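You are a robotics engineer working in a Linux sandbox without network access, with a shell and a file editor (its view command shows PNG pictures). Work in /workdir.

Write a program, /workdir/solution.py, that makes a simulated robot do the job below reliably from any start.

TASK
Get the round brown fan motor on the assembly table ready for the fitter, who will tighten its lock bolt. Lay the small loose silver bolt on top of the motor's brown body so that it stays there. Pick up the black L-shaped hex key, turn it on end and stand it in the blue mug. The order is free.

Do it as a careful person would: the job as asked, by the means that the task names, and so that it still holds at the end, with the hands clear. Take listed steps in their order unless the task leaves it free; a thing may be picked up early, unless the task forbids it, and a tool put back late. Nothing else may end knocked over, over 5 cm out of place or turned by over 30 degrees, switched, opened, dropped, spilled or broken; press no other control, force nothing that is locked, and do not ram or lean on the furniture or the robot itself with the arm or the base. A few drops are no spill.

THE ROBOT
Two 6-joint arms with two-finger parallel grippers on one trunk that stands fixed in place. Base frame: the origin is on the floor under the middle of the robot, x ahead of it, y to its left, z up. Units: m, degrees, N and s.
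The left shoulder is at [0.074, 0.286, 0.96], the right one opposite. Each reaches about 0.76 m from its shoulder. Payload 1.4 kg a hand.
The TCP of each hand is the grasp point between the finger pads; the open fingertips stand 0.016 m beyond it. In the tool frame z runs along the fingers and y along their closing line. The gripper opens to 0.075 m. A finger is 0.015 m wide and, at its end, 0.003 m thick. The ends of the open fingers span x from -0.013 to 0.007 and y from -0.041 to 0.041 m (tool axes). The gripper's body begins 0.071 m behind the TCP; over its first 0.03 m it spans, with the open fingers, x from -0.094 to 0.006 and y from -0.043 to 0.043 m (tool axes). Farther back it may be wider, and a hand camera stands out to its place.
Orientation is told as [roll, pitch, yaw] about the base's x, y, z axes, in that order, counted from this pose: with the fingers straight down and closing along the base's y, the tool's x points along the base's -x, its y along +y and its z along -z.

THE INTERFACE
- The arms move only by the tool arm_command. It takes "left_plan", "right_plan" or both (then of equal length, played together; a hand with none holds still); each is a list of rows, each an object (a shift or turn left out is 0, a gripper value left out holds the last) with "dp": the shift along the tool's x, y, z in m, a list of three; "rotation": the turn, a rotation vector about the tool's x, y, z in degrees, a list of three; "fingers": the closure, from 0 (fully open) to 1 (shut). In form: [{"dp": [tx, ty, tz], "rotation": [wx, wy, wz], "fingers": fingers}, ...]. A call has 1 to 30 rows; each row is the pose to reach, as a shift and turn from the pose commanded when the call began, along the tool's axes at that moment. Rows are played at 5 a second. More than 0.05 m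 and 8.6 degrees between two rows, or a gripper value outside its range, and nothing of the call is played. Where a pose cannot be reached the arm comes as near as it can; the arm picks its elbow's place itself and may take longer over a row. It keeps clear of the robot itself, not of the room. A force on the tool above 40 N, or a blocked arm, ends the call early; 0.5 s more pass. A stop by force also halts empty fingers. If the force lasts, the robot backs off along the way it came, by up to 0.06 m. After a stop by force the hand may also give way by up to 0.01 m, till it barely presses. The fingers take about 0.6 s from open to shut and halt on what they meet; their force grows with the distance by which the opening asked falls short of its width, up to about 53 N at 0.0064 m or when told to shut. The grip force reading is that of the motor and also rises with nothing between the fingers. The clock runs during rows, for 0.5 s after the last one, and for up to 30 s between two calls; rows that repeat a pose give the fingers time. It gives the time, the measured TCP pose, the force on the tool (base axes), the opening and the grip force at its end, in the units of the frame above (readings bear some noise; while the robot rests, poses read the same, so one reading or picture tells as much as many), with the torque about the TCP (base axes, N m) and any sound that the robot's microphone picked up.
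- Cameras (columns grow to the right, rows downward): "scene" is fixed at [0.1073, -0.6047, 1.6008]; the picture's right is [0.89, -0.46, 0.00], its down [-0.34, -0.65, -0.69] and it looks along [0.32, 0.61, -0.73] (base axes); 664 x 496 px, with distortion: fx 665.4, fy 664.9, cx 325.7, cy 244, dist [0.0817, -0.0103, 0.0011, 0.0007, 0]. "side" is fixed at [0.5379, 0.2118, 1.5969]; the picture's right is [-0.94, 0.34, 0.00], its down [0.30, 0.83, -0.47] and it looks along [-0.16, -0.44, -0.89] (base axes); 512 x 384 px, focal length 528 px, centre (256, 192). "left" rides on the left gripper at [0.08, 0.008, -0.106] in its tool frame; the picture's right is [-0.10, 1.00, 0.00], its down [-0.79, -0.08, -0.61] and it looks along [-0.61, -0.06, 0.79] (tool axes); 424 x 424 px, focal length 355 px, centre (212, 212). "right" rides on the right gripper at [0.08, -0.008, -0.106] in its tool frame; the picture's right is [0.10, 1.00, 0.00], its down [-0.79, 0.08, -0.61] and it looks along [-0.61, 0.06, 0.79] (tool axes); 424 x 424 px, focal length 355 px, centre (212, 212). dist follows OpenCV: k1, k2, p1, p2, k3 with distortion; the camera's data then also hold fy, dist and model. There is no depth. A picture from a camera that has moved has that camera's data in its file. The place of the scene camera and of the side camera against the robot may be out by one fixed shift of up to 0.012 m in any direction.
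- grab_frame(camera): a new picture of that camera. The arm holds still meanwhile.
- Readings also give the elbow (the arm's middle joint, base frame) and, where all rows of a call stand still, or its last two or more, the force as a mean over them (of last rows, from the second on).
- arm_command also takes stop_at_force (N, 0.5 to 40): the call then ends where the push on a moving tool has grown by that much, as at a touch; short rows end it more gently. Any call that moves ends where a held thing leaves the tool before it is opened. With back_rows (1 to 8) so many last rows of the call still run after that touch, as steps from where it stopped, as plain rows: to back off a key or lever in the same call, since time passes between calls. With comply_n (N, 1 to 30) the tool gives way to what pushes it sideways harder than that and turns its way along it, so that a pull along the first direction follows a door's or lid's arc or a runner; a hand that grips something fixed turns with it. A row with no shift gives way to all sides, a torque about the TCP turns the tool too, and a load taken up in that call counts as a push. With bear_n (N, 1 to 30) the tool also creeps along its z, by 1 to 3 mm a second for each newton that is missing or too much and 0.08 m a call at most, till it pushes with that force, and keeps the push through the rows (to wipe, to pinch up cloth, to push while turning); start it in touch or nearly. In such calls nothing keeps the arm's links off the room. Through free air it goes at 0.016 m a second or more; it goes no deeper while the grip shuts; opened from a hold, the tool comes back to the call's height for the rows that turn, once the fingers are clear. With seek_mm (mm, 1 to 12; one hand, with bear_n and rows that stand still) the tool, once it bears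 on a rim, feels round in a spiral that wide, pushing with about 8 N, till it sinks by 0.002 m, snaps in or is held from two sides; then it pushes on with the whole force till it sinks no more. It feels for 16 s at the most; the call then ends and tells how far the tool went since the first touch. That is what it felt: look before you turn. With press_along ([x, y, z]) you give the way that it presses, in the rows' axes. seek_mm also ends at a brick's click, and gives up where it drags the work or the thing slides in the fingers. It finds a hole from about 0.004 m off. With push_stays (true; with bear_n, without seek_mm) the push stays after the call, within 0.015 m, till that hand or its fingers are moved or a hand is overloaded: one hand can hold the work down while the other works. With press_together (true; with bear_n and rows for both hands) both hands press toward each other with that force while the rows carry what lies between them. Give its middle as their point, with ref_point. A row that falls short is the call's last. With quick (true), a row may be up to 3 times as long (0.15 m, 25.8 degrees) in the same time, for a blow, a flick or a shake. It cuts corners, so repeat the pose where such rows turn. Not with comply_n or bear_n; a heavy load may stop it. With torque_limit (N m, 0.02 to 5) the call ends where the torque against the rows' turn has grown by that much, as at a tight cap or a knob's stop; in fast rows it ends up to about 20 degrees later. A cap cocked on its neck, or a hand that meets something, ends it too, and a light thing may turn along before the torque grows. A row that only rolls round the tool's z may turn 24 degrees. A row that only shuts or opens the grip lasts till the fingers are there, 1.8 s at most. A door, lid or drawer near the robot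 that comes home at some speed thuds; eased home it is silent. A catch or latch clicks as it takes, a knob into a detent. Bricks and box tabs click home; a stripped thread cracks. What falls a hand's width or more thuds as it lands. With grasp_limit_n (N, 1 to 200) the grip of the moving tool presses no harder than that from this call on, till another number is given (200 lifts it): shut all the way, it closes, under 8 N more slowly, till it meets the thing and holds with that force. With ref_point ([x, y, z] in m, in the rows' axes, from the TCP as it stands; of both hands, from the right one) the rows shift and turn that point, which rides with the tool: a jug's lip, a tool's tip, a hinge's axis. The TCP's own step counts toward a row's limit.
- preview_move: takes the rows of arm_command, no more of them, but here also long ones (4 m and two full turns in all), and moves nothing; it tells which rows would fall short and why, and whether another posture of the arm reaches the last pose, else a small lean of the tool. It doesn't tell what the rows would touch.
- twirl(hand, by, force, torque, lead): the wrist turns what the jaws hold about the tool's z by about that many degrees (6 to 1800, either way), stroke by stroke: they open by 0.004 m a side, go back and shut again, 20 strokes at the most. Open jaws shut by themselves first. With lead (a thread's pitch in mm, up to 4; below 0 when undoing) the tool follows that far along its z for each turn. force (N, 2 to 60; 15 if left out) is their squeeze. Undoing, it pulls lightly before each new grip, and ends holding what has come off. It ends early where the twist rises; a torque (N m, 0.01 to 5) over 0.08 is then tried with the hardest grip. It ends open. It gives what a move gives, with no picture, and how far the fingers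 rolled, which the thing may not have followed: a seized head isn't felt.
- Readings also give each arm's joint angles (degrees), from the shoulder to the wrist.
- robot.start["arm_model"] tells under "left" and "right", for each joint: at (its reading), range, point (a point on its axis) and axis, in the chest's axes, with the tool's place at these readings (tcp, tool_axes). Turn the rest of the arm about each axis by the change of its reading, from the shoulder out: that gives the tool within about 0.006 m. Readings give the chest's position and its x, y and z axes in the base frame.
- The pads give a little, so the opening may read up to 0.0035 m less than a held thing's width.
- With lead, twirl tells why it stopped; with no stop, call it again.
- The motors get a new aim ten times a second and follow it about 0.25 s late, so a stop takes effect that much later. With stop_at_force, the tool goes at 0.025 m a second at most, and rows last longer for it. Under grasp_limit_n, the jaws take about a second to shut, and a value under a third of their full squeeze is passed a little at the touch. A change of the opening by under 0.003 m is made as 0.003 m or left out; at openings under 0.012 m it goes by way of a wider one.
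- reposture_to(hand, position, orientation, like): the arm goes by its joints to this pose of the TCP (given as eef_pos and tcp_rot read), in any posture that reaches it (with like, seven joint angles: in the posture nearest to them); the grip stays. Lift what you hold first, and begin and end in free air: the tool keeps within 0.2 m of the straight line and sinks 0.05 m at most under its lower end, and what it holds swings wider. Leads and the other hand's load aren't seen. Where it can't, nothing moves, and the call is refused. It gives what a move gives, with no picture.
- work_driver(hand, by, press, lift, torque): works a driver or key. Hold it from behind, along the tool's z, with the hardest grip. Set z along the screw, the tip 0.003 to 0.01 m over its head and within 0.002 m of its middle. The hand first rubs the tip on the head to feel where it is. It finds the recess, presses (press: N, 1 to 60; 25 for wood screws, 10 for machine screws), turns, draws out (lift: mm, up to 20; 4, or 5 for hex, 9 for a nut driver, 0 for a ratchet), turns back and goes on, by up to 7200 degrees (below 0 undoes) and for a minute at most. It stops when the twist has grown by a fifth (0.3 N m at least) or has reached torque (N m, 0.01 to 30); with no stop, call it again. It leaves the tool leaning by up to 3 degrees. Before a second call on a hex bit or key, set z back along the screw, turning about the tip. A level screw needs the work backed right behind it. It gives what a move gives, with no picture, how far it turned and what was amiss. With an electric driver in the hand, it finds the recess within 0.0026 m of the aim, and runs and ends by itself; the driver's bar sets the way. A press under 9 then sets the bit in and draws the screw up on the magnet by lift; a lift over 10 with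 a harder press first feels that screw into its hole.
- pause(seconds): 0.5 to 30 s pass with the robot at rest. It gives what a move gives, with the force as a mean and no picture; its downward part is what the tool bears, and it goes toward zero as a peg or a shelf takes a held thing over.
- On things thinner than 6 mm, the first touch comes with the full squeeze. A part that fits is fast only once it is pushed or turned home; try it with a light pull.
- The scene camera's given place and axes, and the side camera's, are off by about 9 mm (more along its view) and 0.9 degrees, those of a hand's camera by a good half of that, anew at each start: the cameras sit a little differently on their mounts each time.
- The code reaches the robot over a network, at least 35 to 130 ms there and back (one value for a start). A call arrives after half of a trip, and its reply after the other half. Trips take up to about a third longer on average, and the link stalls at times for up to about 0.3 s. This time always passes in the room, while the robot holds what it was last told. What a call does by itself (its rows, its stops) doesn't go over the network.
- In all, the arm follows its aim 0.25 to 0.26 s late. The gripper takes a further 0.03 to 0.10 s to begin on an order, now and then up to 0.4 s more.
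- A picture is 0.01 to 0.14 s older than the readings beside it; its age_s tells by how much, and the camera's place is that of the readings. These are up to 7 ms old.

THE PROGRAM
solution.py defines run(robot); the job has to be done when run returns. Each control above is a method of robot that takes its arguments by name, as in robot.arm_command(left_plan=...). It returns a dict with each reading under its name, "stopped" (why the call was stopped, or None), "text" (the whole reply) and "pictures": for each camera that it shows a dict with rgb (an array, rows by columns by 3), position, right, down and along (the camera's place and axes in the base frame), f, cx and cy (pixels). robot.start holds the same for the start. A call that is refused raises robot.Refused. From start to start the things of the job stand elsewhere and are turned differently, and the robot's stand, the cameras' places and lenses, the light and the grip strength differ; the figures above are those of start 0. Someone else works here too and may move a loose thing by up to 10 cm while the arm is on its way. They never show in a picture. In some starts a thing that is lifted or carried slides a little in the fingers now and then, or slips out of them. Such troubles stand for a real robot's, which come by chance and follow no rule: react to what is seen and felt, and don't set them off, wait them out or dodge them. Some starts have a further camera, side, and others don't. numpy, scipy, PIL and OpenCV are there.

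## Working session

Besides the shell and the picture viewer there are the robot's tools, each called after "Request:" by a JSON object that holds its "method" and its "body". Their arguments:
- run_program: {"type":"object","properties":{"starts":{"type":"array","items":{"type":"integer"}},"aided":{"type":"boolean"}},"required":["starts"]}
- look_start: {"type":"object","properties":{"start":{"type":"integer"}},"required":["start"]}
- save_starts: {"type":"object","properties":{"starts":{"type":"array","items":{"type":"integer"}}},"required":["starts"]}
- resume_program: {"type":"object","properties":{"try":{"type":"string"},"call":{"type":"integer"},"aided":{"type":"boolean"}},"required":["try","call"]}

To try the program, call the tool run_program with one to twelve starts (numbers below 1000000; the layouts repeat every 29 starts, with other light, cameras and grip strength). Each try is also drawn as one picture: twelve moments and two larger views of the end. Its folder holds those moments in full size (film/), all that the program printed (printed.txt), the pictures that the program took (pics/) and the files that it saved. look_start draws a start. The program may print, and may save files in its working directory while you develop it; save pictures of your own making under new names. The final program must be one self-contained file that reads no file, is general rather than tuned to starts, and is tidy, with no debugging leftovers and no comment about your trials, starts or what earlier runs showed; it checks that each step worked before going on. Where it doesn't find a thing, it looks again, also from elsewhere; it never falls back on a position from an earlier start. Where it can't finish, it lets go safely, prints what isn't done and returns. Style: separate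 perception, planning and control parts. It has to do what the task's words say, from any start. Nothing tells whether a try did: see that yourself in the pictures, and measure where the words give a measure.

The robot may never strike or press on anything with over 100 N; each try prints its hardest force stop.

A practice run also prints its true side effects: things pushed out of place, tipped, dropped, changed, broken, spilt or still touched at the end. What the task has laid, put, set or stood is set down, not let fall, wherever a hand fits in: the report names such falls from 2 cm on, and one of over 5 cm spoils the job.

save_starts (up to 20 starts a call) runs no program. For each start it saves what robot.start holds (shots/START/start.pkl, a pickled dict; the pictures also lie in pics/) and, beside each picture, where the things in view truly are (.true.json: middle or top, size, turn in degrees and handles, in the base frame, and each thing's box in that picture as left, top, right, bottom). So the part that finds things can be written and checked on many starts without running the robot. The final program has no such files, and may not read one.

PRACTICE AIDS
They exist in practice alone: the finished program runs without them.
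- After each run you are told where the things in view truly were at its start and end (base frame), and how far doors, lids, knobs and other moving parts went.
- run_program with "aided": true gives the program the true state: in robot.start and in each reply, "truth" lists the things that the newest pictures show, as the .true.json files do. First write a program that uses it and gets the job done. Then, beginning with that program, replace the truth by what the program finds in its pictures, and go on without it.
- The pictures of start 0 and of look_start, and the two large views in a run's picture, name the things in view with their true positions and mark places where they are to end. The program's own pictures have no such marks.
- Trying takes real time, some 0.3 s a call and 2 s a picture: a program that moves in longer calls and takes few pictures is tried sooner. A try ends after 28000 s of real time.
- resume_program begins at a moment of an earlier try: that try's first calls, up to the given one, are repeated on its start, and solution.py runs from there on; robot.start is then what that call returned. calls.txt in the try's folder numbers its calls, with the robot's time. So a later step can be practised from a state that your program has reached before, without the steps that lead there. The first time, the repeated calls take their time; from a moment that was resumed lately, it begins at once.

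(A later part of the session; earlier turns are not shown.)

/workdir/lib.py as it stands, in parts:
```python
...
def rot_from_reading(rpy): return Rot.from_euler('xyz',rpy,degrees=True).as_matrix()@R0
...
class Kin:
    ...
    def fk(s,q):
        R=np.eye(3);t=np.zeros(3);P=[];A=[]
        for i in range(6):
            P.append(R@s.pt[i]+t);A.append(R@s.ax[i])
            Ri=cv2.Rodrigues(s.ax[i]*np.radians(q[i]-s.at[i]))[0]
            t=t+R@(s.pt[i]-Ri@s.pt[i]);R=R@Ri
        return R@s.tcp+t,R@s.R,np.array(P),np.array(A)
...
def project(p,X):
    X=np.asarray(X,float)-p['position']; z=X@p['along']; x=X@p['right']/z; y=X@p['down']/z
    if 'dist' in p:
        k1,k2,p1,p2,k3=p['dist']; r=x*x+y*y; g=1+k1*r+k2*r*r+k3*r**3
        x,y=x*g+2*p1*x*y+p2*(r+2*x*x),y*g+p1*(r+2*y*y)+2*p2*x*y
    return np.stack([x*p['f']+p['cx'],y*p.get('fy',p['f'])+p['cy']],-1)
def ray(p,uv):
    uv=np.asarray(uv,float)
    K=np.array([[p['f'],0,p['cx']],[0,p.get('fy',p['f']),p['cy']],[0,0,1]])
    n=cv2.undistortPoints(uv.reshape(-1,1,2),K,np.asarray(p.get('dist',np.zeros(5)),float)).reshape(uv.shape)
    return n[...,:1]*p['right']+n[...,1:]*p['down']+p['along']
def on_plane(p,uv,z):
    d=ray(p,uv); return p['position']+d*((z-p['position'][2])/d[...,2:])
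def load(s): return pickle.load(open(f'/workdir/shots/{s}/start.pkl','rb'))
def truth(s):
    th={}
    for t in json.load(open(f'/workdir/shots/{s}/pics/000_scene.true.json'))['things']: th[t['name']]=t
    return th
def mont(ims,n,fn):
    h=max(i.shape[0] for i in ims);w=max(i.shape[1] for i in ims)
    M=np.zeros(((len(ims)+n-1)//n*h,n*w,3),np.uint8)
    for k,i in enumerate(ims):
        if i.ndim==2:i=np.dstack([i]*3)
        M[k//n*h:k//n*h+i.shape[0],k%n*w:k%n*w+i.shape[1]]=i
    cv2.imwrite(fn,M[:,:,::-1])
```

View /workdir/view/a.png

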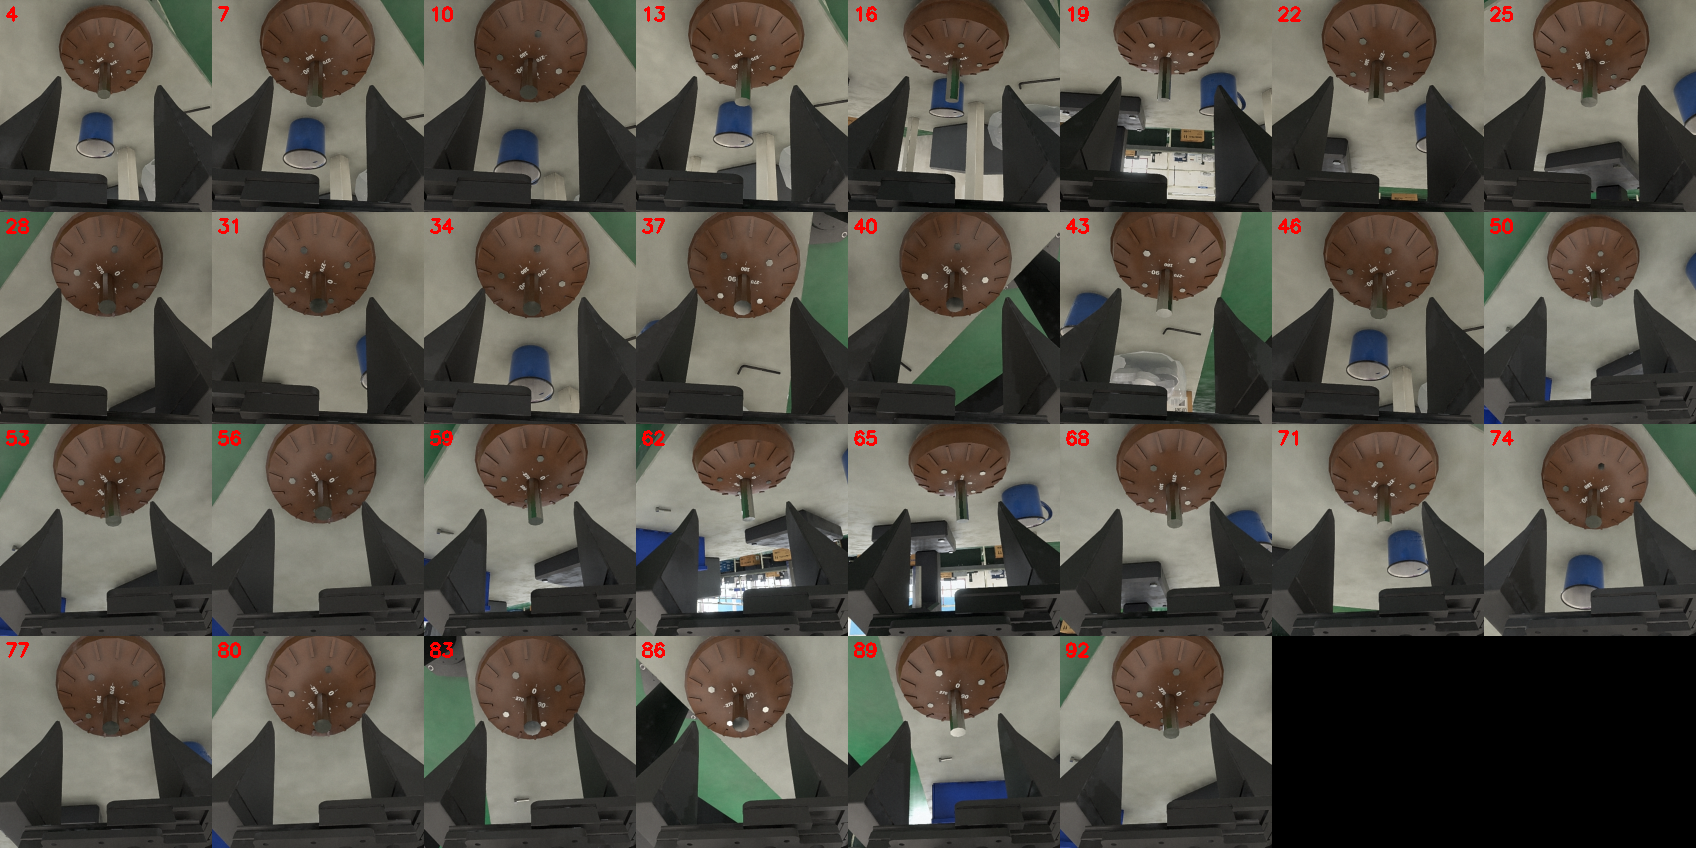

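```bash
cd /workdir; cat > cal1.py <<'E'
from lib import *
from scipy.optimize import least_squares
from scipy import ndimage as ndi
M=np.array([0.39,0.019,0.]); MY=-13
def brown(rgb):
    f=cv2.GaussianBlur(rgb.astype('f4'),(0,0),0.8); return (f[...,0]-f[...,1])/(f[...,0]+f[...,1]+8),f
def feats(p):
    b,f=brown(p['rgb']); m=(b>0.09).astype('u1')
    n,l,st,_=cv2.connectedComponentsWithStats(m); k=1+np.argmax(st[1:,4]); m=(l==k).astype('u1')
    c=max(cv2.findContours(m,cv2.RETR_EXTERNAL,cv2.CHAIN_APPROX_NONE)[0],key=len)
    hull=cv2.convexHull(c); H=np.zeros_like(m); cv2.fillConvexPoly(H,hull,1)
    c=c[:,0].astype(float); cen=c.mean(0); nn=c-cen; nn/=np.linalg.norm(nn,axis=1)[:,None]
    t=np.arange(-4,4.1,.5); S=c[:,None]+nn[:,None]*t[None,:,None]
    d=f[...,0]-f[...,1]; v=ndi.map_coordinates(d,[S[...,1],S[...,0]],order=1); g=ndi.map_coordinates(f[...,1],[S[...,1],S[...,0]],order=1)
    fr=np.clip((v-v[:,-1:])/(v[:,:1]-v[:,-1:]+1e-6),0,1); e=c+nn*(fr.sum(1)*.5-4.25)[:,None]
    ok=(g[:,-1]>75)&(S.min((1,2))>1)&(S.max((1,2))<422)&np.array([cv2.pointPolygonTest(hull,tuple(x),True)<2 for x in c])
    holes=((cv2.erode(H,np.ones((5,5)))>0)&(m==0)).astype('u1')
    n,l,st,ce=cv2.connectedComponentsWithStats(holes)
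    sc=[ce[i] for i in range(1,n) if 40<st[i,4]<260 and st[i,4]/(st[i,2]*st[i,3])>0.62 and 9<st[i,2]<19]
    return e[ok][::4],np.array(sc)
def cam(p,x):
    R=Rot.from_rotvec(x[:3]).as_matrix(); q=dict(p)
    for k in('right','down','along'):q[k]=R@p[k]
    q['position']=p['position']+x[3:6]; return q
A=np.linspace(0,2*np.pi,48,endpoint=False)
def sdist(p,C,prof,pts):
    X=np.concatenate([np.c_[C[0]+r*np.cos(A),C[1]+r*np.sin(A),z+0*A] for r,z in prof]); uv=project(p,X)
    h=uv[cv2.convexHull(uv.astype('f4'),returnPoints=False)[:,0]]
    d=np.roll(h,-1,0)-h; n=np.c_[d[:,1],-d[:,0]]; n/=np.linalg.norm(n,axis=1)[:,None]+1e-12
    return (pts@n.T-(h*n).sum(1)).max(1)
def screws(r,a0,z): 
    a=np.radians(MY+a0)+np.arange(4)*np.pi/2; return np.c_[M[0]+r*np.cos(a),M[1]+r*np.sin(a),z+0*a]
V=[]
for run in ('004_start2','004_start31'):
    log=pickle.load(open(f'runs/{run}/log.pkl','rb'))
    for i,(n,k,o) in enumerate(log):
        if n=='grab_frame':
            h=k['camera'];p=o['pictures'][h]; V.append(dict(run=run,h=h,p=p,o=log[i-1][2],f=feats(p)))
def res(v,x,g,ws=1):
    q=cam(v['p'],x); prof=[(0.04,0.84),(g[0],g[1]),(0.0718,g[2]),(0.0718,g[3]),(g[4],g[5])]
    r=[0.4*sdist(q,M,prof,v['f'][0])]
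    if len(v['f'][1]) and ws:
        uv=project(q,screws(g[6],g[7],0.8415)); d=v['f'][1][:,None]-uv[None]; r.append(2*d[np.arange(len(d)),np.linalg.norm(d,axis=2).argmin(1)].ravel())
    r.append(x[:3]/0.1); return np.concatenate(r)
if __name__=='__main__':
    g=np.array([0.066,0.828,0.812,0.806,0.06,0.789,0.035,45])
    for v in V:
        v['x']=least_squares(lambda x:res(v,x,g,0),np.zeros(6),loss='soft_l1',x_scale=[1,1,1,.2,.2,.2]).x
    an=[np.degrees(np.arctan2(*(on_plane(cam(v['p'],v['x']),s,0.84)-M)[1::-1]))-MY for v in V for s in v['f'][1]]
    g[7]=np.degrees(np.angle(np.exp(4j*np.radians(an)).mean()))/4; print(g[7],[len(v['f'][1]) for v in V])
    from scipy.sparse import lil_matrix
    for v in V: v['x']=least_squares(lambda x:res(v,x,g),v['x'],loss='soft_l1',x_scale=[1,1,1,.2,.2,.2]).x
    ns=[len(res(v,v['x'],g)) for v in V]; S=lil_matrix((sum(ns)+7,7+6*len(V))); k=0
    for i,n in enumerate(ns): S[k:k+n,:7]=1; S[k:k+n,7+6*i:13+6*i]=1; k+=n
    S[k:,:7]=1; g0=g.copy()
    F=lambda z:np.concatenate([res(v,z[7+6*i:13+6*i],np.r_[z[:7],g[7]]) for i,v in enumerate(V)]+[(z[:7]-g0[:7])/0.005])
    s=least_squares(F,np.r_[g[:7],np.concatenate([v['x'] for v in V])],jac_sparsity=S,loss='soft_l1',x_scale='jac',max_nfev=60)
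    print(s.x[:7].round(4),np.median(np.abs(s.fun)))
    out=[]
    for i,v in enumerate(V):
        x=s.x[7+6*i:13+6*i]; h=v['h']; o=v['o']; R=rot_from_reading(o[h+'_tcp_rot']); tcp=np.array(o[h+'_eef_pos'])
        Re=Rot.from_rotvec(x[:3]).as_matrix(); dt=v['p']['position']+x[3:]+Re@(tcp-v['p']['position'])-tcp
        out.append((v['run'],h,o[h+'_joint angles'],x,dt,R,tcp))
        print(v['run'][-2:],h[0],len(v['f'][1]),np.round(o[h+'_tcp_rot']).astype(int),'rot base',np.degrees(x[:3]).round(1),'tool',np.degrees(R.T@x[:3]).round(1),'tcp',(dt*1e3).round(0))
    pickle.dump(out,open('cal1.pkl','wb'))
E
time python3 cal1.py
```

```text
44.2979848649031 [4, 4, 4, 4, 4, 6, 6, 6, 4, 6, 3, 5, 3, 5, 4, 3, 4, 4, 4, 5, 3, 7, 3, 4, 7, 4, 4, 4, 5, 4, 3, 4, 4, 4, 4, 5, 6, 5, 4, 6, 3, 7, 3, 7, 3, 5, 4, 4, 4, 5, 4, 7, 4, 4, 6, 4, 5, 4, 5, 4]
[0.066 0.828 0.812 0.806 0.06  0.789 0.035] 0.19514457202603808
t2 r 4 [  0 -10  40] rot base [-1.   0.1 -0.5] tool [0.8 0.7 0.3] tcp [8. 6. 3.]
t2 r 4 [  0 -10  40] rot base [-0.9 -0.  -0.3] tool [0.7 0.6 0.2] tcp [6. 7. 1.]
t2 r 4 [ 0 -1 40] rot base [-1.  -0.5  0.1] tool [ 1.1  0.3 -0.1] tcp [ 6.  8. -1.]
t2 r 4 [  0 -20  40] rot base [-0.9  0.2 -0.5] tool [0.7 0.8 0.3] tcp [7. 5. 3.]
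t2 r 4 [  0 -35  40] rot base [-0.9  0.4 -0.2] tool [ 0.5  0.9 -0.1] tcp [7. 4. 7.]
t2 r 6 [  0 -35   0] rot base [ 1.6 -1.2  0.5] tool [-1.7 -1.1  0.5] tcp [ 4. -7.  3.]
t2 r 6 [  0 -15   0] rot base [-0.4  0.  -0.7] tool [0.5 0.  0.5] tcp [7. 1. 2.]
t2 r 6 [  0 -15 -30] rot base [ 0.4  0.  -0.9] tool [-0.1  0.2  0.9] tcp [ 7. -5.  1.]
t2 r 4 [  0   0 -50] rot base [ 0.1 -0.3 -0.7] tool [-0.3 -0.1  0.7] tcp [ 3. -6. -1.]
t2 r 6 [0 0 0] rot base [-0.6 -0.2 -0.9] tool [ 0.6 -0.2  0.9] tcp [ 9. -0. -1.]
t2 r 3 [ 0  0 34] rot base [-0.6 -0.  -0.8] tool [0.5 0.3 0.8] tcp [ 9.  4. -2.]
t2 r 5 [ 0  0 80] rot base [-1.  -0.9 -1.1] tool [1.  0.9 1.1] tcp [ 2.  9. -3.]
t2 r 3 [  0   0 120] rot base [-0.8 -1.2 -0.9] tool [0.6 1.3 0.9] tcp [-4.  9. -1.]
t2 r 5 [  0 -20  80] rot base [-1.2 -0.  -0.3] tool [0.3 1.2 0.2] tcp [ 2. 10.  3.]
t2 r 4 [  0 -10  40] rot base [-0.9 -0.2 -0.5] tool [0.9 0.4 0.4] tcp [7. 5. 1.]
t2 l 3 [  0 -10 -40] rot base [ 0.1 -1.2 -1.1] tool [-0.6 -0.9  1.2] tcp [ 0. -7. 10.]
t2 l 4 [  0 -10 -40] rot base [-0.6 -2.7 -1.8] tool [-1.  -2.5  2. ] tcp [-4. -5.  7.]
t2 l 4 [  0   0 -40] rot base [-0.2 -1.3 -1.6] tool [-0.7 -1.1  1.6] tcp [ 1. -7.  6.]
t2 l 4 [  0 -20 -40] rot base [ 0.2 -1.7 -0.7] tool [-0.9 -1.1  1.1] tcp [-1. -5.  9.]
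t2 l 5 [  0 -35 -40] rot base [-2.6 -3.9  1.9] tool [-1.6 -4.7 -1.3] tcp [-11.  -0.   7.]
t2 l 3 [  0 -35   0] rot base [-0.6 -0.7 -1.5] tool [ 1.4 -0.6  0.9] tcp [-6. -3. 12.]
t2 l 7 [  0 -15   0] rot base [-0.  -1.3 -0.9] tool [ 0.2 -1.3  0.8] tcp [-3. -6.  9.]
t2 l 3 [  0 -15  30] rot base [-1.2 -1.  -1.1] tool [ 1.7 -0.3  0.6] tcp [-2. -2.  8.]
t2 l 4 [ 0  0 50] rot base [-1.  -1.7 -0.7] tool [ 2.  -0.3  0.7] tcp [-2. -2.  7.]
t2 l 7 [0 0 0] rot base [-0.2 -1.6 -0.6] tool [ 0.2 -1.6  0.6] tcp [ 1. -4.  6.]
t2 l 4 [  0   0 -40] rot base [-1.7 -3.6 -1.4] tool [-1.  -3.9  1.4] tcp [-4. -3.  5.]
t2 l 4 [  0   1 -80] rot base [ 0.  -1.9 -1.1] tool [-1.9 -0.3  1.1] tcp [-2. -8.  6.]
t2 l 4 [   0    0 -120] rot base [ 0.1 -2.9 -1.1] tool [-2.4  1.5  1.1] tcp [-5. -9.  8.]
t2 l 5 [  0 -20 -80] rot base [ 0.4 -2.4 -0.4] tool [-2.1 -0.   1.2] tcp [-3. -6. 10.]
t2 l 4 [  0 -10 -40] rot base [-0.8 -2.6 -0.4] tool [-1.  -2.5  0.6] tcp [-3. -4.  7.]
31 r 3 [  0 -10  40] rot base [-0.7 -1.5  1.3] tool [ 1.2 -0.7 -1.5] tcp [-3.  5. -2.]
31 r 4 [  0 -10  40] rot base [-0.4 -0.  -0.3] tool [0.4 0.2 0.2] tcp [-1.  6. -3.]
31 r 4 [ 0 -1 40] rot base [-0.5 -0.4 -0.1] tool [ 0.7 -0.   0.1] tcp [-2.  7. -4.]
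31 r 4 [  0 -20  40] rot base [-0.4  0.2 -0.4] tool [0.3 0.4 0.3] tcp [ 0.  5. -2.]
31 r 4 [  0 -35  40] rot base [-0.4  0.3  0.3] tool [-0.1  0.5 -0.3] tcp [-0.  6.  1.]
31 r 5 [  0 -35   0] rot base [ 0.7  0.1 -0.3] tool [-0.4  0.1  0.6] tcp [5. 4. 0.]
31 r 6 [  0 -15   0] rot base [ 0.2 -0.  -0.6] tool [-0.1 -0.   0.6] tcp [ 2.  6. -2.]
31 r 5 [  0 -15 -30] rot base [ 0.8 -0.3 -0.6] tool [-0.7  0.2  0.8] tcp [ 5.  2. -2.]
31 r 4 [  0   0 -50] rot base [ 0.4 -1.  -0.7] tool [-1.  -0.3  0.7] tcp [ 3.  3. -4.]
31 r 6 [0 0 0] rot base [ 0.1 -0.5 -0.9] tool [-0.1 -0.5  0.9] tcp [ 3.  4. -4.]
31 r 3 [ 0  0 25] rot base [-0.  -0.2 -1. ] tool [ 0.1 -0.2  1. ] tcp [ 1.  5. -4.]
31 r 7 [ 0  0 80] rot base [-0.4 -1.  -1. ] tool [1.  0.2 1. ] tcp [-4.  3. -4.]
31 r 3 [  0   0 120] rot base [-0.7 -0.8 -1. ] tool [0.3 1.  1. ] tcp [-4.  0. -4.]
31 r 7 [  0 -20  80] rot base [-0.7  0.2  0.1] tool [-0.1  0.7 -0. ] tcp [-3.  4. -1.]
31 r 3 [  0 -10  40] rot base [-0.2  0.2 -0.9] tool [0.2 0.3 0.9] tcp [ 0.  5. -2.]
31 l 5 [  0 -10 -40] rot base [ 0.2 -2.1 -0.3] tool [-1.4 -1.5  0.5] tcp [ 5. -5.  1.]
31 l 4 [  0 -10 -40] rot base [ 0.4 -2.9  0.1] tool [-2.2 -2.   0.3] tcp [ 4. -5. -1.]
31 l 4 [  0   0 -40] rot base [ 0.6 -1.8 -1.8] tool [-1.6 -1.   1.8] tcp [ 7. -5. -3.]
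31 l 4 [  0 -20 -40] rot base [ 1.3 -2.  -0.8] tool [-1.8 -0.7  1.6] tcp [ 7. -5.  3.]
31 l 5 [  0 -35 -40] rot base [ 0.7 -2.8  1.4] tool [-2.7 -1.7  0.2] tcp [ 2. -5.  7.]
31 l 4 [  0 -35   0] rot base [ 0.9 -0.7 -0.5] tool [-0.5 -0.7  0.9] tcp [ 2. -1.  7.]
31 l 7 [  0 -15   0] rot base [ 0.9 -1.1 -1.1] tool [-0.6 -1.1  1.3] tcp [ 4. -1.  1.]
31 l 4 [  0 -15  30] rot base [-0.3 -0.3 -1.8] tool [ 0.8 -0.2  1.6] tcp [3. 4. 1.]
31 l 4 [ 0  0 50] rot base [-0.7 -1.2 -1.2] tool [ 1.4 -0.3  1.2] tcp [-1.  5. -2.]
31 l 6 [0 0 0] rot base [-0.3 -1.4 -1.4] tool [ 0.3 -1.4  1.4] tcp [ 6.  3. -3.]
31 l 4 [  0   0 -40] rot base [ 0.6 -1.7 -1.5] tool [-1.6 -0.9  1.5] tcp [ 8. -4. -3.]
31 l 5 [  0   0 -80] rot base [ 0.3 -1.6 -1.3] tool [-1.6  0.1  1.3] tcp [  6. -10.  -3.]
31 l 4 [   0    0 -120] rot base [ 0.  -3.2 -1.6] tool [-2.8  1.6  1.6] tcp [ -2. -12.  -1.]
31 l 5 [  0 -20 -80] rot base [ 0.8 -3.2 -0.6] tool [-2.9  0.2  1.7] tcp [  3. -10.   3.]
31 l 4 [  0 -10 -40] rot base [ 0.2 -3.2 -0.8] tool [-2.  -2.4  1.1] tcp [ 5. -3. -1.]
real	0m3.945s
user	0m3.907s
sys	0m0.244s
```

```bash
cd /workdir; cat > cal2.py <<'E'
from cal1 import *
g=np.array([0.066,0.828,0.812,0.806,0.06,0.789,0.035,45]); g0=g.copy()
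for v in V:
    v['x']=least_squares(lambda x:res(v,x,g,0),np.zeros(6),loss='soft_l1',x_scale=[1,1,1,.2,.2,.2]).x
    P=on_plane(cam(v['p'],v['x']),v['f'][1],0.8415); d=np.linalg.norm(P[:,None]-screws(.035,45,.8415)[None],axis=2).min(1)
    v['f']=(v['f'][0],v['f'][1][d<0.008])
for it in range(25):
    n=8+6*len(V); H=np.zeros((n,n)); b=np.zeros(n); tot=[]
    for i,v in enumerate(V):
        z=np.r_[g,v['x']]; f=lambda z:res(v,z[8:],z[:8]); r=f(z)
        J=np.stack([(f(z+np.eye(14)[k]*1e-5)-r)/1e-5 for k in range(14)],1); w=1/(1+(r/0.6)**2)
        idx=np.r_[:8,8+6*i:14+6*i]; H[np.ix_(idx,idx)]+=J.T@(J*w[:,None]); b[idx]+=J.T@(r*w); tot.append(r)
    H[:7,:7]+=np.eye(7)/0.003**2; b[:7]+=(g-g0)[:7]/0.003**2; H[7,7]+=1e3
    d=-np.linalg.solve(H,b); g=g+d[:8]
    for i,v in enumerate(V): v['x']=v['x']+d[8+6*i:14+6*i]
print(g.round(4),np.median(np.abs(np.concatenate(tot))))
out=[]
for i,v in enumerate(V):
    x=v['x']; h=v['h']; o=v['o']; R=rot_from_reading(o[h+'_tcp_rot']); tcp=np.array(o[h+'_eef_pos'])
    Re=Rot.from_rotvec(x[:3]).as_matrix(); dt=v['p']['position']+x[3:]+Re@(tcp-v['p']['position'])-tcp
    out.append((v['run'],h,o[h+'_joint angles'],x,dt,R,tcp,len(v['f'][1])))
pickle.dump(out,open('cal1.pkl','wb'))
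# model: constant rotation in base + constant in tool, constant shift in base + in tool
for run in ('004_start2','004_start31'):
  for h in ('right','left'):
    O=[o for o in out if o[0]==run and o[1]==h and o[7]>=3]
    A_=np.concatenate([np.c_[np.eye(3),o[5]] for o in O]); A_=np.r_[A_,0.05*np.eye(6)]
    for nm,y in (('rot deg',np.degrees(np.concatenate([o[3][:3] for o in O]))),('tcp mm',1e3*np.concatenate([o[4] for o in O]))):
        s=np.linalg.lstsq(A_,np.r_[y,np.zeros(6)],rcond=None)[0]; r=(y-A_[:-6]@s).reshape(-1,3)
        print(run,h,len(O),nm,'base',s[:3].round(1),'tool',s[3:].round(1),'resid sd',r.std(0).round(2),'max',np.abs(r).max(0).round(1))
for o in out[15:30]+out[45:]: print(np.round(o[2]).astype(int),o[7],np.degrees(o[3][:3]).round(1),(o[4]*1e3).round(0))
E
time python3 cal2.py
```

```text
[6.52000e-02 8.30000e-01 8.13500e-01 8.10300e-01 6.10000e-02 7.89000e-01
 3.57000e-02 4.49531e+01] 0.12916984870461193
004_start2 right 15 rot deg base [-0.3 -0.8  0.5] tool [-0.  -0.   0.7] resid sd [0.09 0.1  0.15] max [0.2 0.2 0.3]
004_start2 right 15 tcp mm base [-1.   0.7  1.1] tool [-7.4 -1.6  1.5] resid sd [0.74 0.82 0.61] max [1.4 1.4 1.5]
004_start2 left 15 rot deg base [-0.4 -2.   0.1] tool [ 0.4 -0.1  0.6] resid sd [0.17 0.14 0.15] max [0.3 0.3 0.2]
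004_start2 left 15 tcp mm base [-3.3 -5.4 -0.7] tool [-2.6  1.7 -8.7] resid sd [0.62 0.71 1.48] max [1.1 1.2 4. ]
004_start31 right 14 rot deg base [-0.1 -0.8  0.6] tool [-0.4 -0.4  0.8] resid sd [0.09 0.14 0.15] max [0.2 0.3 0.2]
004_start31 right 14 tcp mm base [-0.   0.5  1.8] tool [-0.2  3.6  4.9] resid sd [0.8  0.74 0.49] max [1.3 1.4 1.2]
004_start31 left 15 rot deg base [-0.3 -2.   0.4] tool [-0.4  0.1  1.3] resid sd [0.1  0.11 0.16] max [0.3 0.2 0.4]
004_start31 left 15 tcp mm base [-2.1 -4.  -0.6] tool [-6.2  5.   0. ] resid sd [0.64 0.82 1.51] max [1.4 1.9 4. ]
[41 22  0 81 67 90  1] 3 [-0.9 -2.  -0.4] [-2. -5.  8.]
[41 29  0 79 61 90  0] 3 [-0.6 -2.1 -0.7] [-3. -5.  8.]
[40 46  0 52 82 90  0] 3 [-0.7 -1.7 -0.7] [-1. -6.  6.]
[40 17  0 98 45 90  1] 3 [-0.6 -2.  -0.4] [-2. -3.  9.]
[ 41  -5   0 126  24  90   0] 3 [-0.6 -2.3 -0.4] [-5. -2. 12.]
[ 58   9   0 109  41 119  53] 3 [-0.6 -1.9 -0.4] [-7. -5.  9.]
[ 44  27   0  82  60 101  43] 4 [-0.6 -2.2 -0.7] [-4. -5.  8.]
[ 46  33   0  73  70 104  75] 3 [-0.6 -2.1 -0.4] [-3. -4.  7.]
[37 38  0 65 77 90 87] 3 [-0.2 -2.3 -0.5] [-3. -3.  7.]
[38 44  0 56 80 90 38] 4 [-0.7 -2.  -0.3] [ 0. -3.  6.]
[40 46  0 53 82 90  0] 3 [-0.9 -1.8 -0.5] [ 0. -5.  6.]
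[ 42  44   0  56  81  90 -38] 3 [-0.4 -1.4 -0.5] [-0. -7.  7.]
[ 44  39   0  64  77  90 -76] 3 [ 0.1 -1.8 -0.5] [-2. -9.  9.]
[ 34  22   0  90  54  76 -44] 3 [-0.4 -2.  -0.8] [-2. -4. 10.]
[40 29  0 79 62 90  1] 3 [-0.7 -1.9 -0.5] [-1. -4.  8.]
[41 22  0 80 68 90  0] 3 [ 0.2 -2.4 -0.8] [ 5. -5.  1.]
[40 30  0 78 62 90  0] 3 [ 0.3 -2.4 -0.9] [ 5. -5.  0.]
[40 46  0 52 82 90  0] 3 [ 0.  -2.3 -0.9] [ 6. -4. -3.]
[40 17  0 98 46 90  1] 3 [ 0.4 -2.4 -0.5] [ 6. -3.  3.]
[ 41  -5   0 126  24  91   0] 3 [ 0.6 -2.6 -0.1] [ 5. -3.  7.]
[ 58   9   0 109  41 119  53] 3 [ 0.7 -1.7 -0.6] [ 2. -1.  4.]
[ 44  27   0  83  60 100  43] 4 [ 0.4 -1.9 -0.9] [3. 0. 1.]
[ 46  34   0  73  70 104  75] 3 [ 0.2 -1.4 -0.7] [1. 3. 0.]
[37 38  0 65 77 90 87] 3 [ 0.2 -1.7 -1.1] [-2.  3. -2.]
[38 43  0 56 80 90 38] 4 [ 0.1 -2.  -0.7] [ 5.  2. -2.]
[40 46  0 52 82 90  0] 3 [ 0.1 -2.2 -0.8] [ 7. -3. -2.]
[ 42  43   0  57  80  90 -38] 3 [-0.1 -2.2 -0.9] [ 4. -9. -2.]
[ 44  39   0  64  77  90 -76] 3 [-0.3 -2.5 -0.9] [ -0. -11.  -0.]
[ 34  22   0  90  53  76 -44] 3 [ 0.  -2.9 -0.9] [ 4. -9.  3.]
[40 29  0 79 62 90  0] 3 [ 0.2 -2.5 -0.7] [ 6. -3.  0.]
real	0m6.800s
user	0m6.916s
sys	0m0.146s
```

```bash
cd /workdir
cat > t5.py <<'E'
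from lib import *
ims=[]
S=sorted(int(x) for x in os.listdir('shots'))
E={'left':[],'right':[]}
for s in S:
    d=load(s)
    for h in ('left','right'):
        p=d['pictures'][h]
        for t in json.load(open(f'shots/{s}/pics/000_{h}.true.json'))['things']:
            if t['name']=='mounting bolt' and 'box' in t:
                b=t['box']; c=np.array([b[0]+b[2],b[1]+b[3]])/2; E[h].append((s,np.degrees((c-project(p,t['centre']))/355).round(1)))
            if t['name']=='hex key' and 'box' in t:
                a=np.radians(t['yaw']); u=np.array([np.cos(a),np.sin(a),0]); v=np.array([-u[1],u[0],0]); c=np.array(t['centre'])
                P=project(p,np.array([c+.0475*u-.0155*v,c-.0475*u-.0155*v,c-.045*u+.018*v])); b=np.array(t['box'])
                e=b-np.r_[P.min(0),P.max(0)]
                if b.min()>2 and b.max()<420 and abs(e[0]-e[2])<16 and abs(e[1]-e[3])<16: E[h].append((s,np.degrees((e[:2]+e[2:])/2/355).round(1)))
for h in E: print(h,' '.join(f'{s}:{e[0]},{e[1]}' for s,e in E[h]))
for s in S[:18]:
    d=load(s)
    for h in ('left','right'):
        ims.append(d['pictures'][h]['rgb'][130:230,70:370])
mont(ims,6,'view/a.png')
E
python3 t5.py
```

```text
left 5:1.1,-1.9 7:-1.4,0.1 13:4.2,-1.1 14:-2.4,0.0 15:-1.4,1.8 17:-1.5,2.6 19:1.2,-0.4 25:-2.0,2.0 26:2.1,-0.7 29:-2.4,-0.8 1000:-2.9,-0.7 3002:-0.1,1.6
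right 1:2.5,1.6 1:3.6,0.4 2:0.1,-1.0 3:1.4,-0.6 4:1.1,0.3 5:3.6,-0.2 7:1.7,1.6 8:1.6,1.9 9:3.8,1.4 10:-1.8,-0.8 11:1.4,2.1 12:1.9,1.0 15:-0.7,-1.2 15:-0.1,-0.0 19:-4.7,-3.1 20:-0.5,-3.1 21:3.5,0.3 22:2.1,-1.5 23:0.3,-0.4 25:0.9,-1.5 26:-3.8,0.8 27:-3.9,-1.5 29:0.2,-3.1 30:0.6,2.1 31:-1.2,-0.2 58:0.6,-2.7 59:2.4,0.4 59:2.2,-0.8 1000:-0.5,-0.9 2001:0.5,-3.3 3002:-3.1,-0.8 3002:-0.9,0.2 4003:1.7,1.1 6005:-1.1,0.4
```

View /workdir/view/a.png

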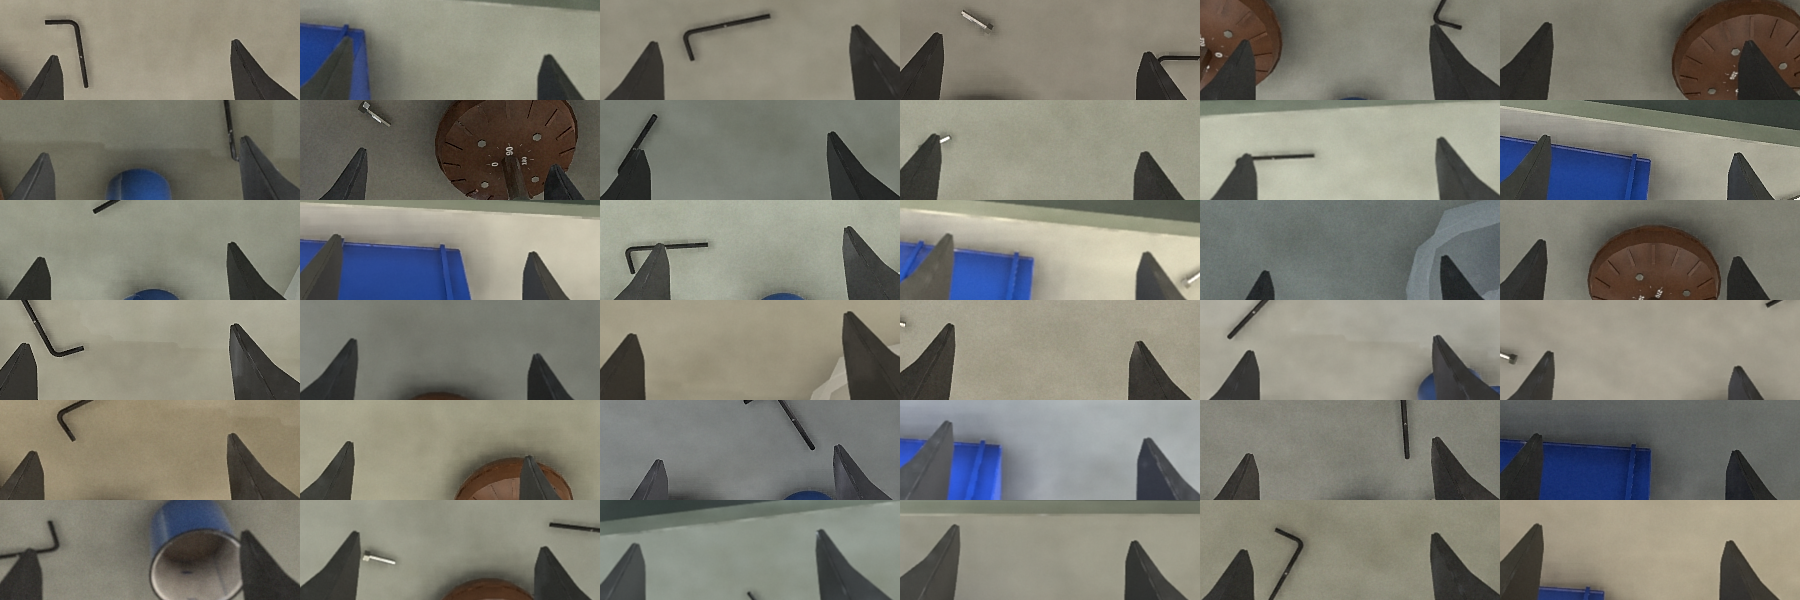

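```bash
cd /workdir; cat > cal3.py <<'E'
from lib import *
out=pickle.load(open('cal1.pkl','rb'))
def sk(v): return np.array([[0,-v[2],v[1]],[v[2],0,-v[0]],[-v[1],v[0],0]])
for run in ('004_start2','004_start31'):
  st=pickle.load(open(f'runs/{run}/log.pkl','rb'))[0][2]
  for h in ('right','left'):
    K=Kin(st,h); O=[o for o in out if o[0]==run and o[1]==h and o[7]>=3]
    A=[];y=[]
    for o in O:
        q=np.array(o[2])[K.idx]; p,R,P,Ax=K.fk(q)
        A.append(np.c_[np.degrees(Ax.T*np.radians(1)),o[5],np.zeros((3,6))]/0.15); y.append(np.degrees(o[3][:3])/0.15)
        A.append(np.c_[np.cross(Ax,p-P).T*np.radians(1)*1e3,np.zeros((3,3)),o[5],np.eye(3)]/0.7); y.append(o[4]*1e3/0.7)
    A=np.concatenate(A);y=np.concatenate(y); pr=np.diag(1/np.r_[[2]*6,[.6]*3,[5]*3,[1]*3])
    s=np.linalg.lstsq(np.r_[A,pr],np.r_[y,np.zeros(15)],rcond=None)[0]; r=(y-A@s).reshape(-1,6)*np.r_[[.15]*3,[.7]*3]
    print(run,h,'dq',s[:6].round(1),'mrot',s[6:9].round(1),'mshift',s[9:12].round(1),'base',s[12:].round(1),'sd',r.std(0).round(2), 'fk err',np.abs([K.fk(np.array(o[2])[K.idx])[0]-o[6] for o in O]).max().round(4))
E
python3 cal3.py
```

```text
004_start2 right dq [ 0.4 -0.1  0.2 -0.4  0.7  0.4] mrot [-0.  -0.   0.1] mshift [-7.3 -1.8  1.3] base [-0.5 -0.7  0.8] sd [0.1  0.1  0.17 0.74 0.75 0.68] fk err 0.0006
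004_start2 left dq [ 0.6 -0.3  0.4 -1.8  1.  -0. ] mrot [ 0.3 -0.2  0. ] mshift [-1.9  1.1 -7.4] base [-6.1 -0.5  0.3] sd [0.23 0.19 0.17 0.59 0.67 0.74] fk err 0.0007
004_start31 right dq [ 0.3 -0.3  0.3 -0.5  0.6  0.4] mrot [-0.4 -0.4  0. ] mshift [-0.2  3.4  4.9] base [-0.2 -0.6  0.9] sd [0.08 0.14 0.18 0.78 0.74 0.53] fk err 0.0006
004_start31 left dq [ 0.3 -0.1  0.2 -1.6  1.1 -0.7] mrot [-0.5 -0.   0. ] mshift [-5.5  4.   0.8] base [-6.5 -0.5  0.1] sd [0.23 0.13 0.19 0.57 0.71 0.7 ] fk err 0.0006
```

```bash
cd /workdir
cat > t6.py <<'E'
from lib import *
# rectify the hand pictures onto the plane of each finger's camera-side face (tool x = const) using the fitted mounts
MS={('004_start2','right'):[-7.4,-1.6,1.5],('004_start2','left'):[-2.6,1.7,-8.7],('004_start31','right'):[-.2,3.6,4.9],('004_start31','left'):[-6.2,5,0]}
ims=[]
for (run,h),m in MS.items():
    log=pickle.load(open(f'runs/{run}/log.pkl','rb'))
    P=[(o['pictures'][h],log[i-1][2]) for i,(n,k,o) in enumerate(log) if n=='grab_frame' and k['camera']==h]
    mx=np.sort(np.stack([p['rgb'] for p,_ in P]),0)[-4]
    p,o=P[0]; R=rot_from_reading(o[h+'_tcp_rot']); t=np.array(o[h+'_eef_pos'])
    q={k:R.T@p[k] for k in('right','down','along')}; q['position']=R.T@(p['position']-t); q.update(f=p['f'],cx=212,cy=212)
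    print(h,q['position'].round(4),q['right'].round(3),q['down'].round(3),q['along'].round(3))
    q['position']=q['position']+np.array(m)/1e3
    im=cv2.resize(mx,None,fx=2,fy=2,interpolation=cv2.INTER_CUBIC); im=(255*(im/255.)**0.6).astype('u1')
    for sg in (-1,1):
        for X,c in [((0.007,.0375,.016),(255,0,0)),((-.003,.0375,.016),(0,255,0)),((-.013,.0375,.016),(0,0,255)),((-.003,.041,.016),(0,255,0)),((-.003,.0375,0),(255,255,0)),((.006,.0375,-.055),(255,0,255)),((.006,.0615,-.055),(255,0,255)),((-.05,.0375,-.05),(0,255,255))]:
            uv=project(q,np.array(X)*[1,sg,1])*2+.5; cv2.circle(im,tuple(int(round(a)) for a in uv),2,c,-1)
    ims.append(im[270:])
mont(ims,2,'view/a.png')
E
python3 t6.py
```

```text
right [ 0.0796 -0.0084 -0.1066] [0.097 0.995 0.001] [-0.786  0.077 -0.613] [-0.61   0.059  0.79 ]
left [ 0.0786  0.0087 -0.1066] [-0.097  0.995 -0.002] [-0.787 -0.078 -0.613] [-0.61  -0.058  0.79 ]
right [ 0.0803 -0.0076 -0.1061] [0.097 0.995 0.002] [-0.788  0.078 -0.611] [-0.608  0.058  0.791]
left [ 0.0787  0.0064 -0.107 ] [-0.099  0.995  0.001] [-0.786 -0.077 -0.613] [-0.61  -0.062  0.79 ]
```

View /workdir/view/a.png

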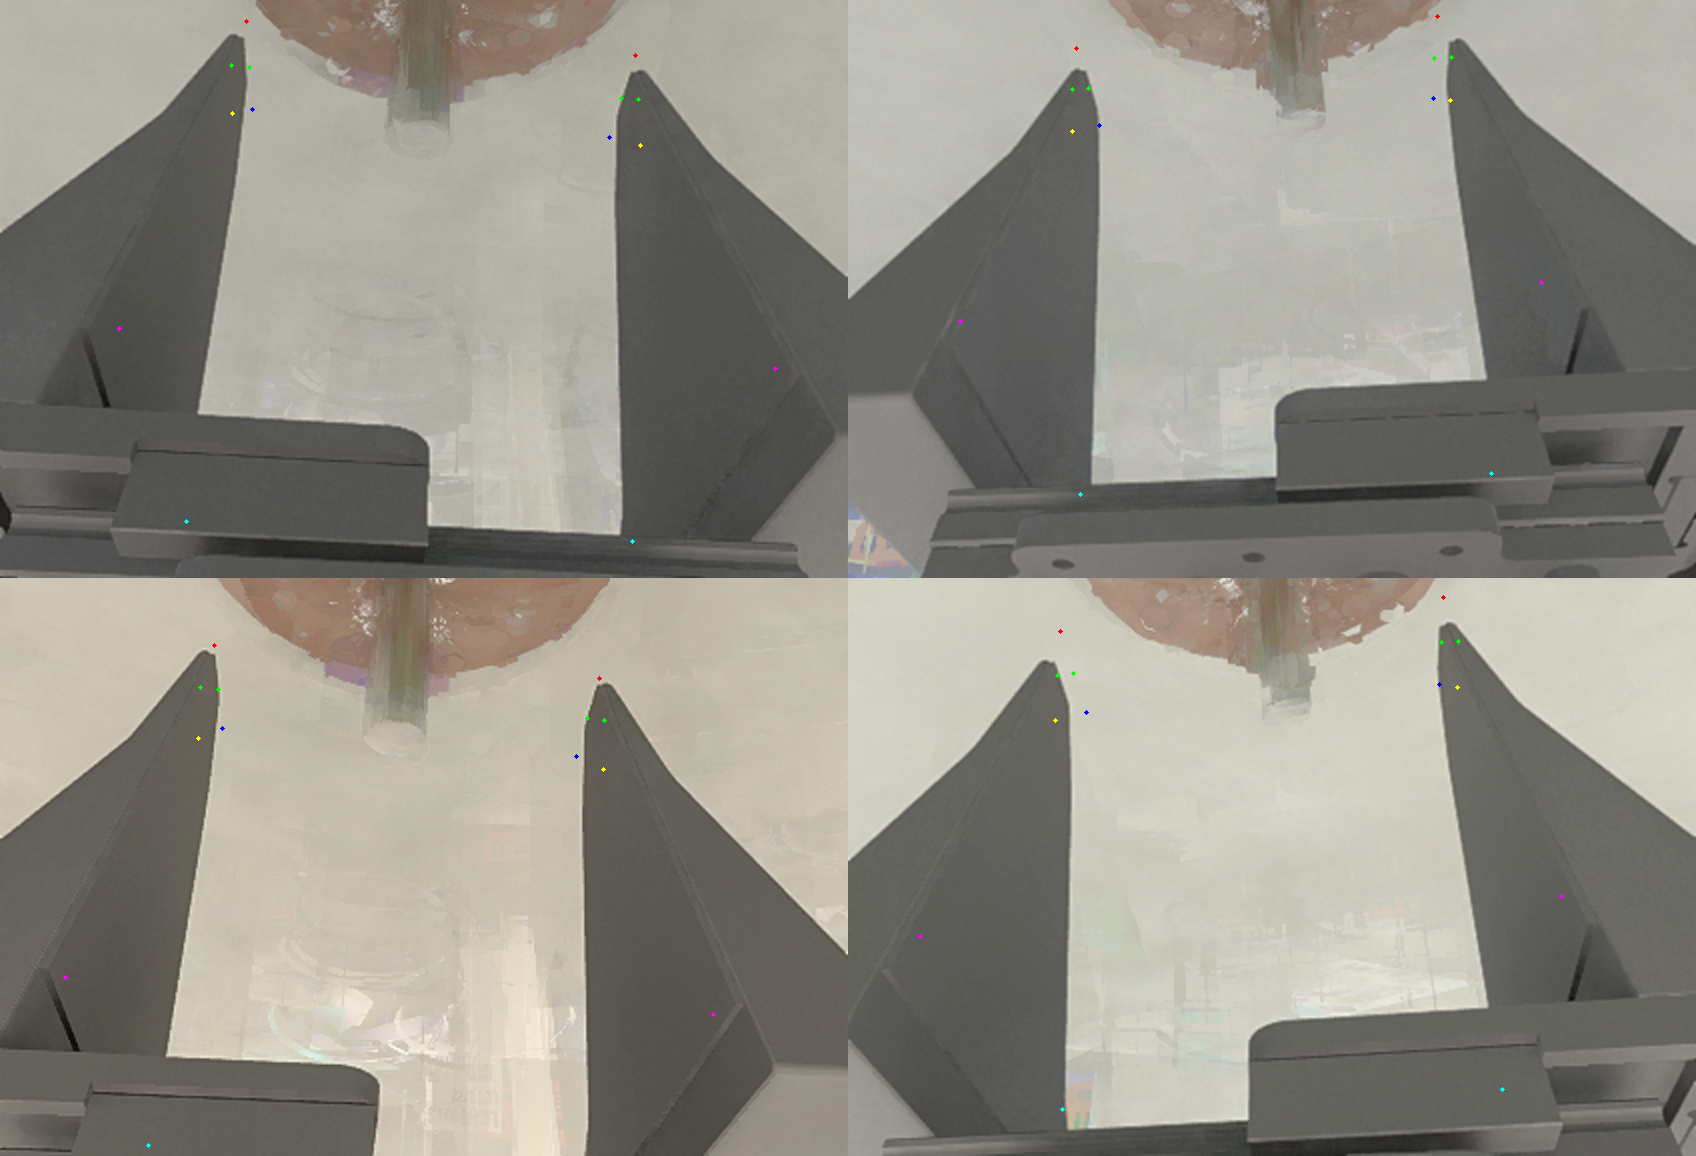

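```bash
cd /workdir; cat > t7.py <<'E'
from lib import *
def toolcam(st,h,m=(0,0,0)):
    p=st['pictures'][h]; R=rot_from_reading(st[h+'_tcp_rot']); t=np.array(st[h+'_eef_pos'])
    q={k:R.T@p[k] for k in('right','down','along')}; q['position']=R.T@(p['position']-t)+np.array(m)/1e3; q.update(f=p['f'],cx=p['cx'],cy=p['cy']); return q
S=sorted(int(x) for x in os.listdir('shots'))
for h in('left','right'):
    A=np.array([np.r_[toolcam(load(s),h)['position'],toolcam(load(s),h)['along'],toolcam(load(s),h)['f']] for s in S]); print(h,A.mean(0).round(4),A.std(0).round(4))
st=load(2); q=toolcam(st,'right',[-7.4,-1.6,1.5])
def bp(uv,ax,val):
    d=ray(q,(np.array(uv,float)+[0,270]-.5)/2); return (q['position']+d*(val-q['position'][ax])/d[ax]).round(4)
print('apex',bp((236,35),2,.016),bp((639,71),2,.016))
print('inner',[bp(u,1,-.0375) for u in [(243,38),(247,85),(237,180),(199,412)]],[bp(u,1,.0375) for u in [(632,73),(618,120),(617,220),(622,530)]])
print('outer',[bp(u,0,.003) for u in [(229,38),(163,113),(0,232)]],[bp(u,0,.003) for u in [(645,73),(714,157),(847,277)]])
# crude apex over all starts: topmost dark pixel of the blobs that reach the lower corners
for h in('left','right'):
    out=[]
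    for s in S:
        st=load(s); q=toolcam(st,h); g=cv2.GaussianBlur(st['pictures'][h]['rgb'].max(2).astype('f4'),(0,0),.7); r=[]
        for sg in(-1,1):
            u,v=project(q,[.003,sg*.039,.016]).astype(int); w=g[v-35:v+45,u-35:u+35]; lo,hi=np.percentile(w,3),np.median(w[:15])
            m=cv2.morphologyEx((w<(lo+hi)/2).astype('u1'),cv2.MORPH_OPEN,np.ones((2,2))); n,l,stt,_=cv2.connectedComponentsWithStats(m)
            k=np.bincount(l[-1][l[-1]>0],minlength=2).argmax(); ys,xs=np.nonzero(l==k)
            if k==0 or ys.min()==0: break
            t=ys<=ys.min()+1; r.append([xs[t].mean()-.5+u-35,ys.min()-1+v-35])
        if len(r)==2:
            d=ray(q,np.array(r)); lam=np.linalg.lstsq(np.c_[d[1],-d[0]],[0,.078,0],rcond=None); X=q['position']+d*lam[0][::-1,None]
            if lam[1][0]**.5<.002: out.append(np.r_[X.mean(0),lam[1][0]**.5])
    out=np.array(out); print(h,len(out),np.median(out,0).round(4),out.mean(0).round(4),out.std(0).round(4))
E
python3 t7.py
```

```text
left [ 7.950e-02  7.600e-03 -1.069e-01 -6.093e-01 -5.980e-02  7.907e-01
  3.546e+02] [0.0007 0.0008 0.0003 0.0007 0.001  0.0005 0.    ]
right [ 7.950e-02 -7.800e-03 -1.060e-01 -6.093e-01  5.980e-02  7.907e-01
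  3.546e+02] [0.0009 0.0005 0.0008 0.0007 0.001  0.0006 0.    ]
apex [ 0.0038 -0.0394  0.016 ] [0.0035 0.0394 0.016 ]
inner [array([ 0.0047, -0.0375,  0.0136]), array([-0.0062, -0.0375,  0.0143]), array([-0.0193, -0.0375,  0.0007]), array([-0.0395, -0.0375, -0.0365])] [array([0.0038, 0.0375, 0.0145]), array([-0.0071,  0.0375,  0.0139]), array([-0.0205,  0.0375, -0.0016]), array([-0.0538,  0.0375, -0.0463])]
outer [array([ 0.003 , -0.0407,  0.0161]), array([ 0.003 , -0.0457, -0.0099]), array([ 0.003 , -0.0582, -0.0387])] [array([0.003 , 0.0408, 0.0162]), array([ 0.003 ,  0.0461, -0.0101]), array([ 0.003 ,  0.0567, -0.0363])]
left 31 [ 0.0064 -0.0002  0.0161  0.0003] [ 0.0059 -0.0002  0.0157  0.0004] [0.0054 0.0038 0.0053 0.0003]
right 38 [0.0076 0.0001 0.0138 0.0005] [ 0.0065 -0.0006  0.0149  0.0005] [0.005  0.003  0.0067 0.0004]
```

```bash
cd /workdir
cat > t8.py <<'E'
from lib import *
ims=[]
for s in sorted(int(x) for x in os.listdir('shots')):
    d=load(s); b=truth(s)['mounting bolt']['centre']
    X,Y=np.meshgrid(b[0]-np.arange(-.056,.056,.001),b[1]-np.arange(-.056,.056,.001),indexing='ij'); G=np.dstack([X,Y,X*0+.784])
    for c in ('scene','side','right'):
        p=d['pictures'][c]; uv=project(p,G).astype('f4'); ims.append(cv2.remap(p['rgb'],uv[...,0],uv[...,1],cv2.INTER_CUBIC))
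mont(ims,15,'view/a.png')
E
python3 t8.py
```

```text
(no output)
```

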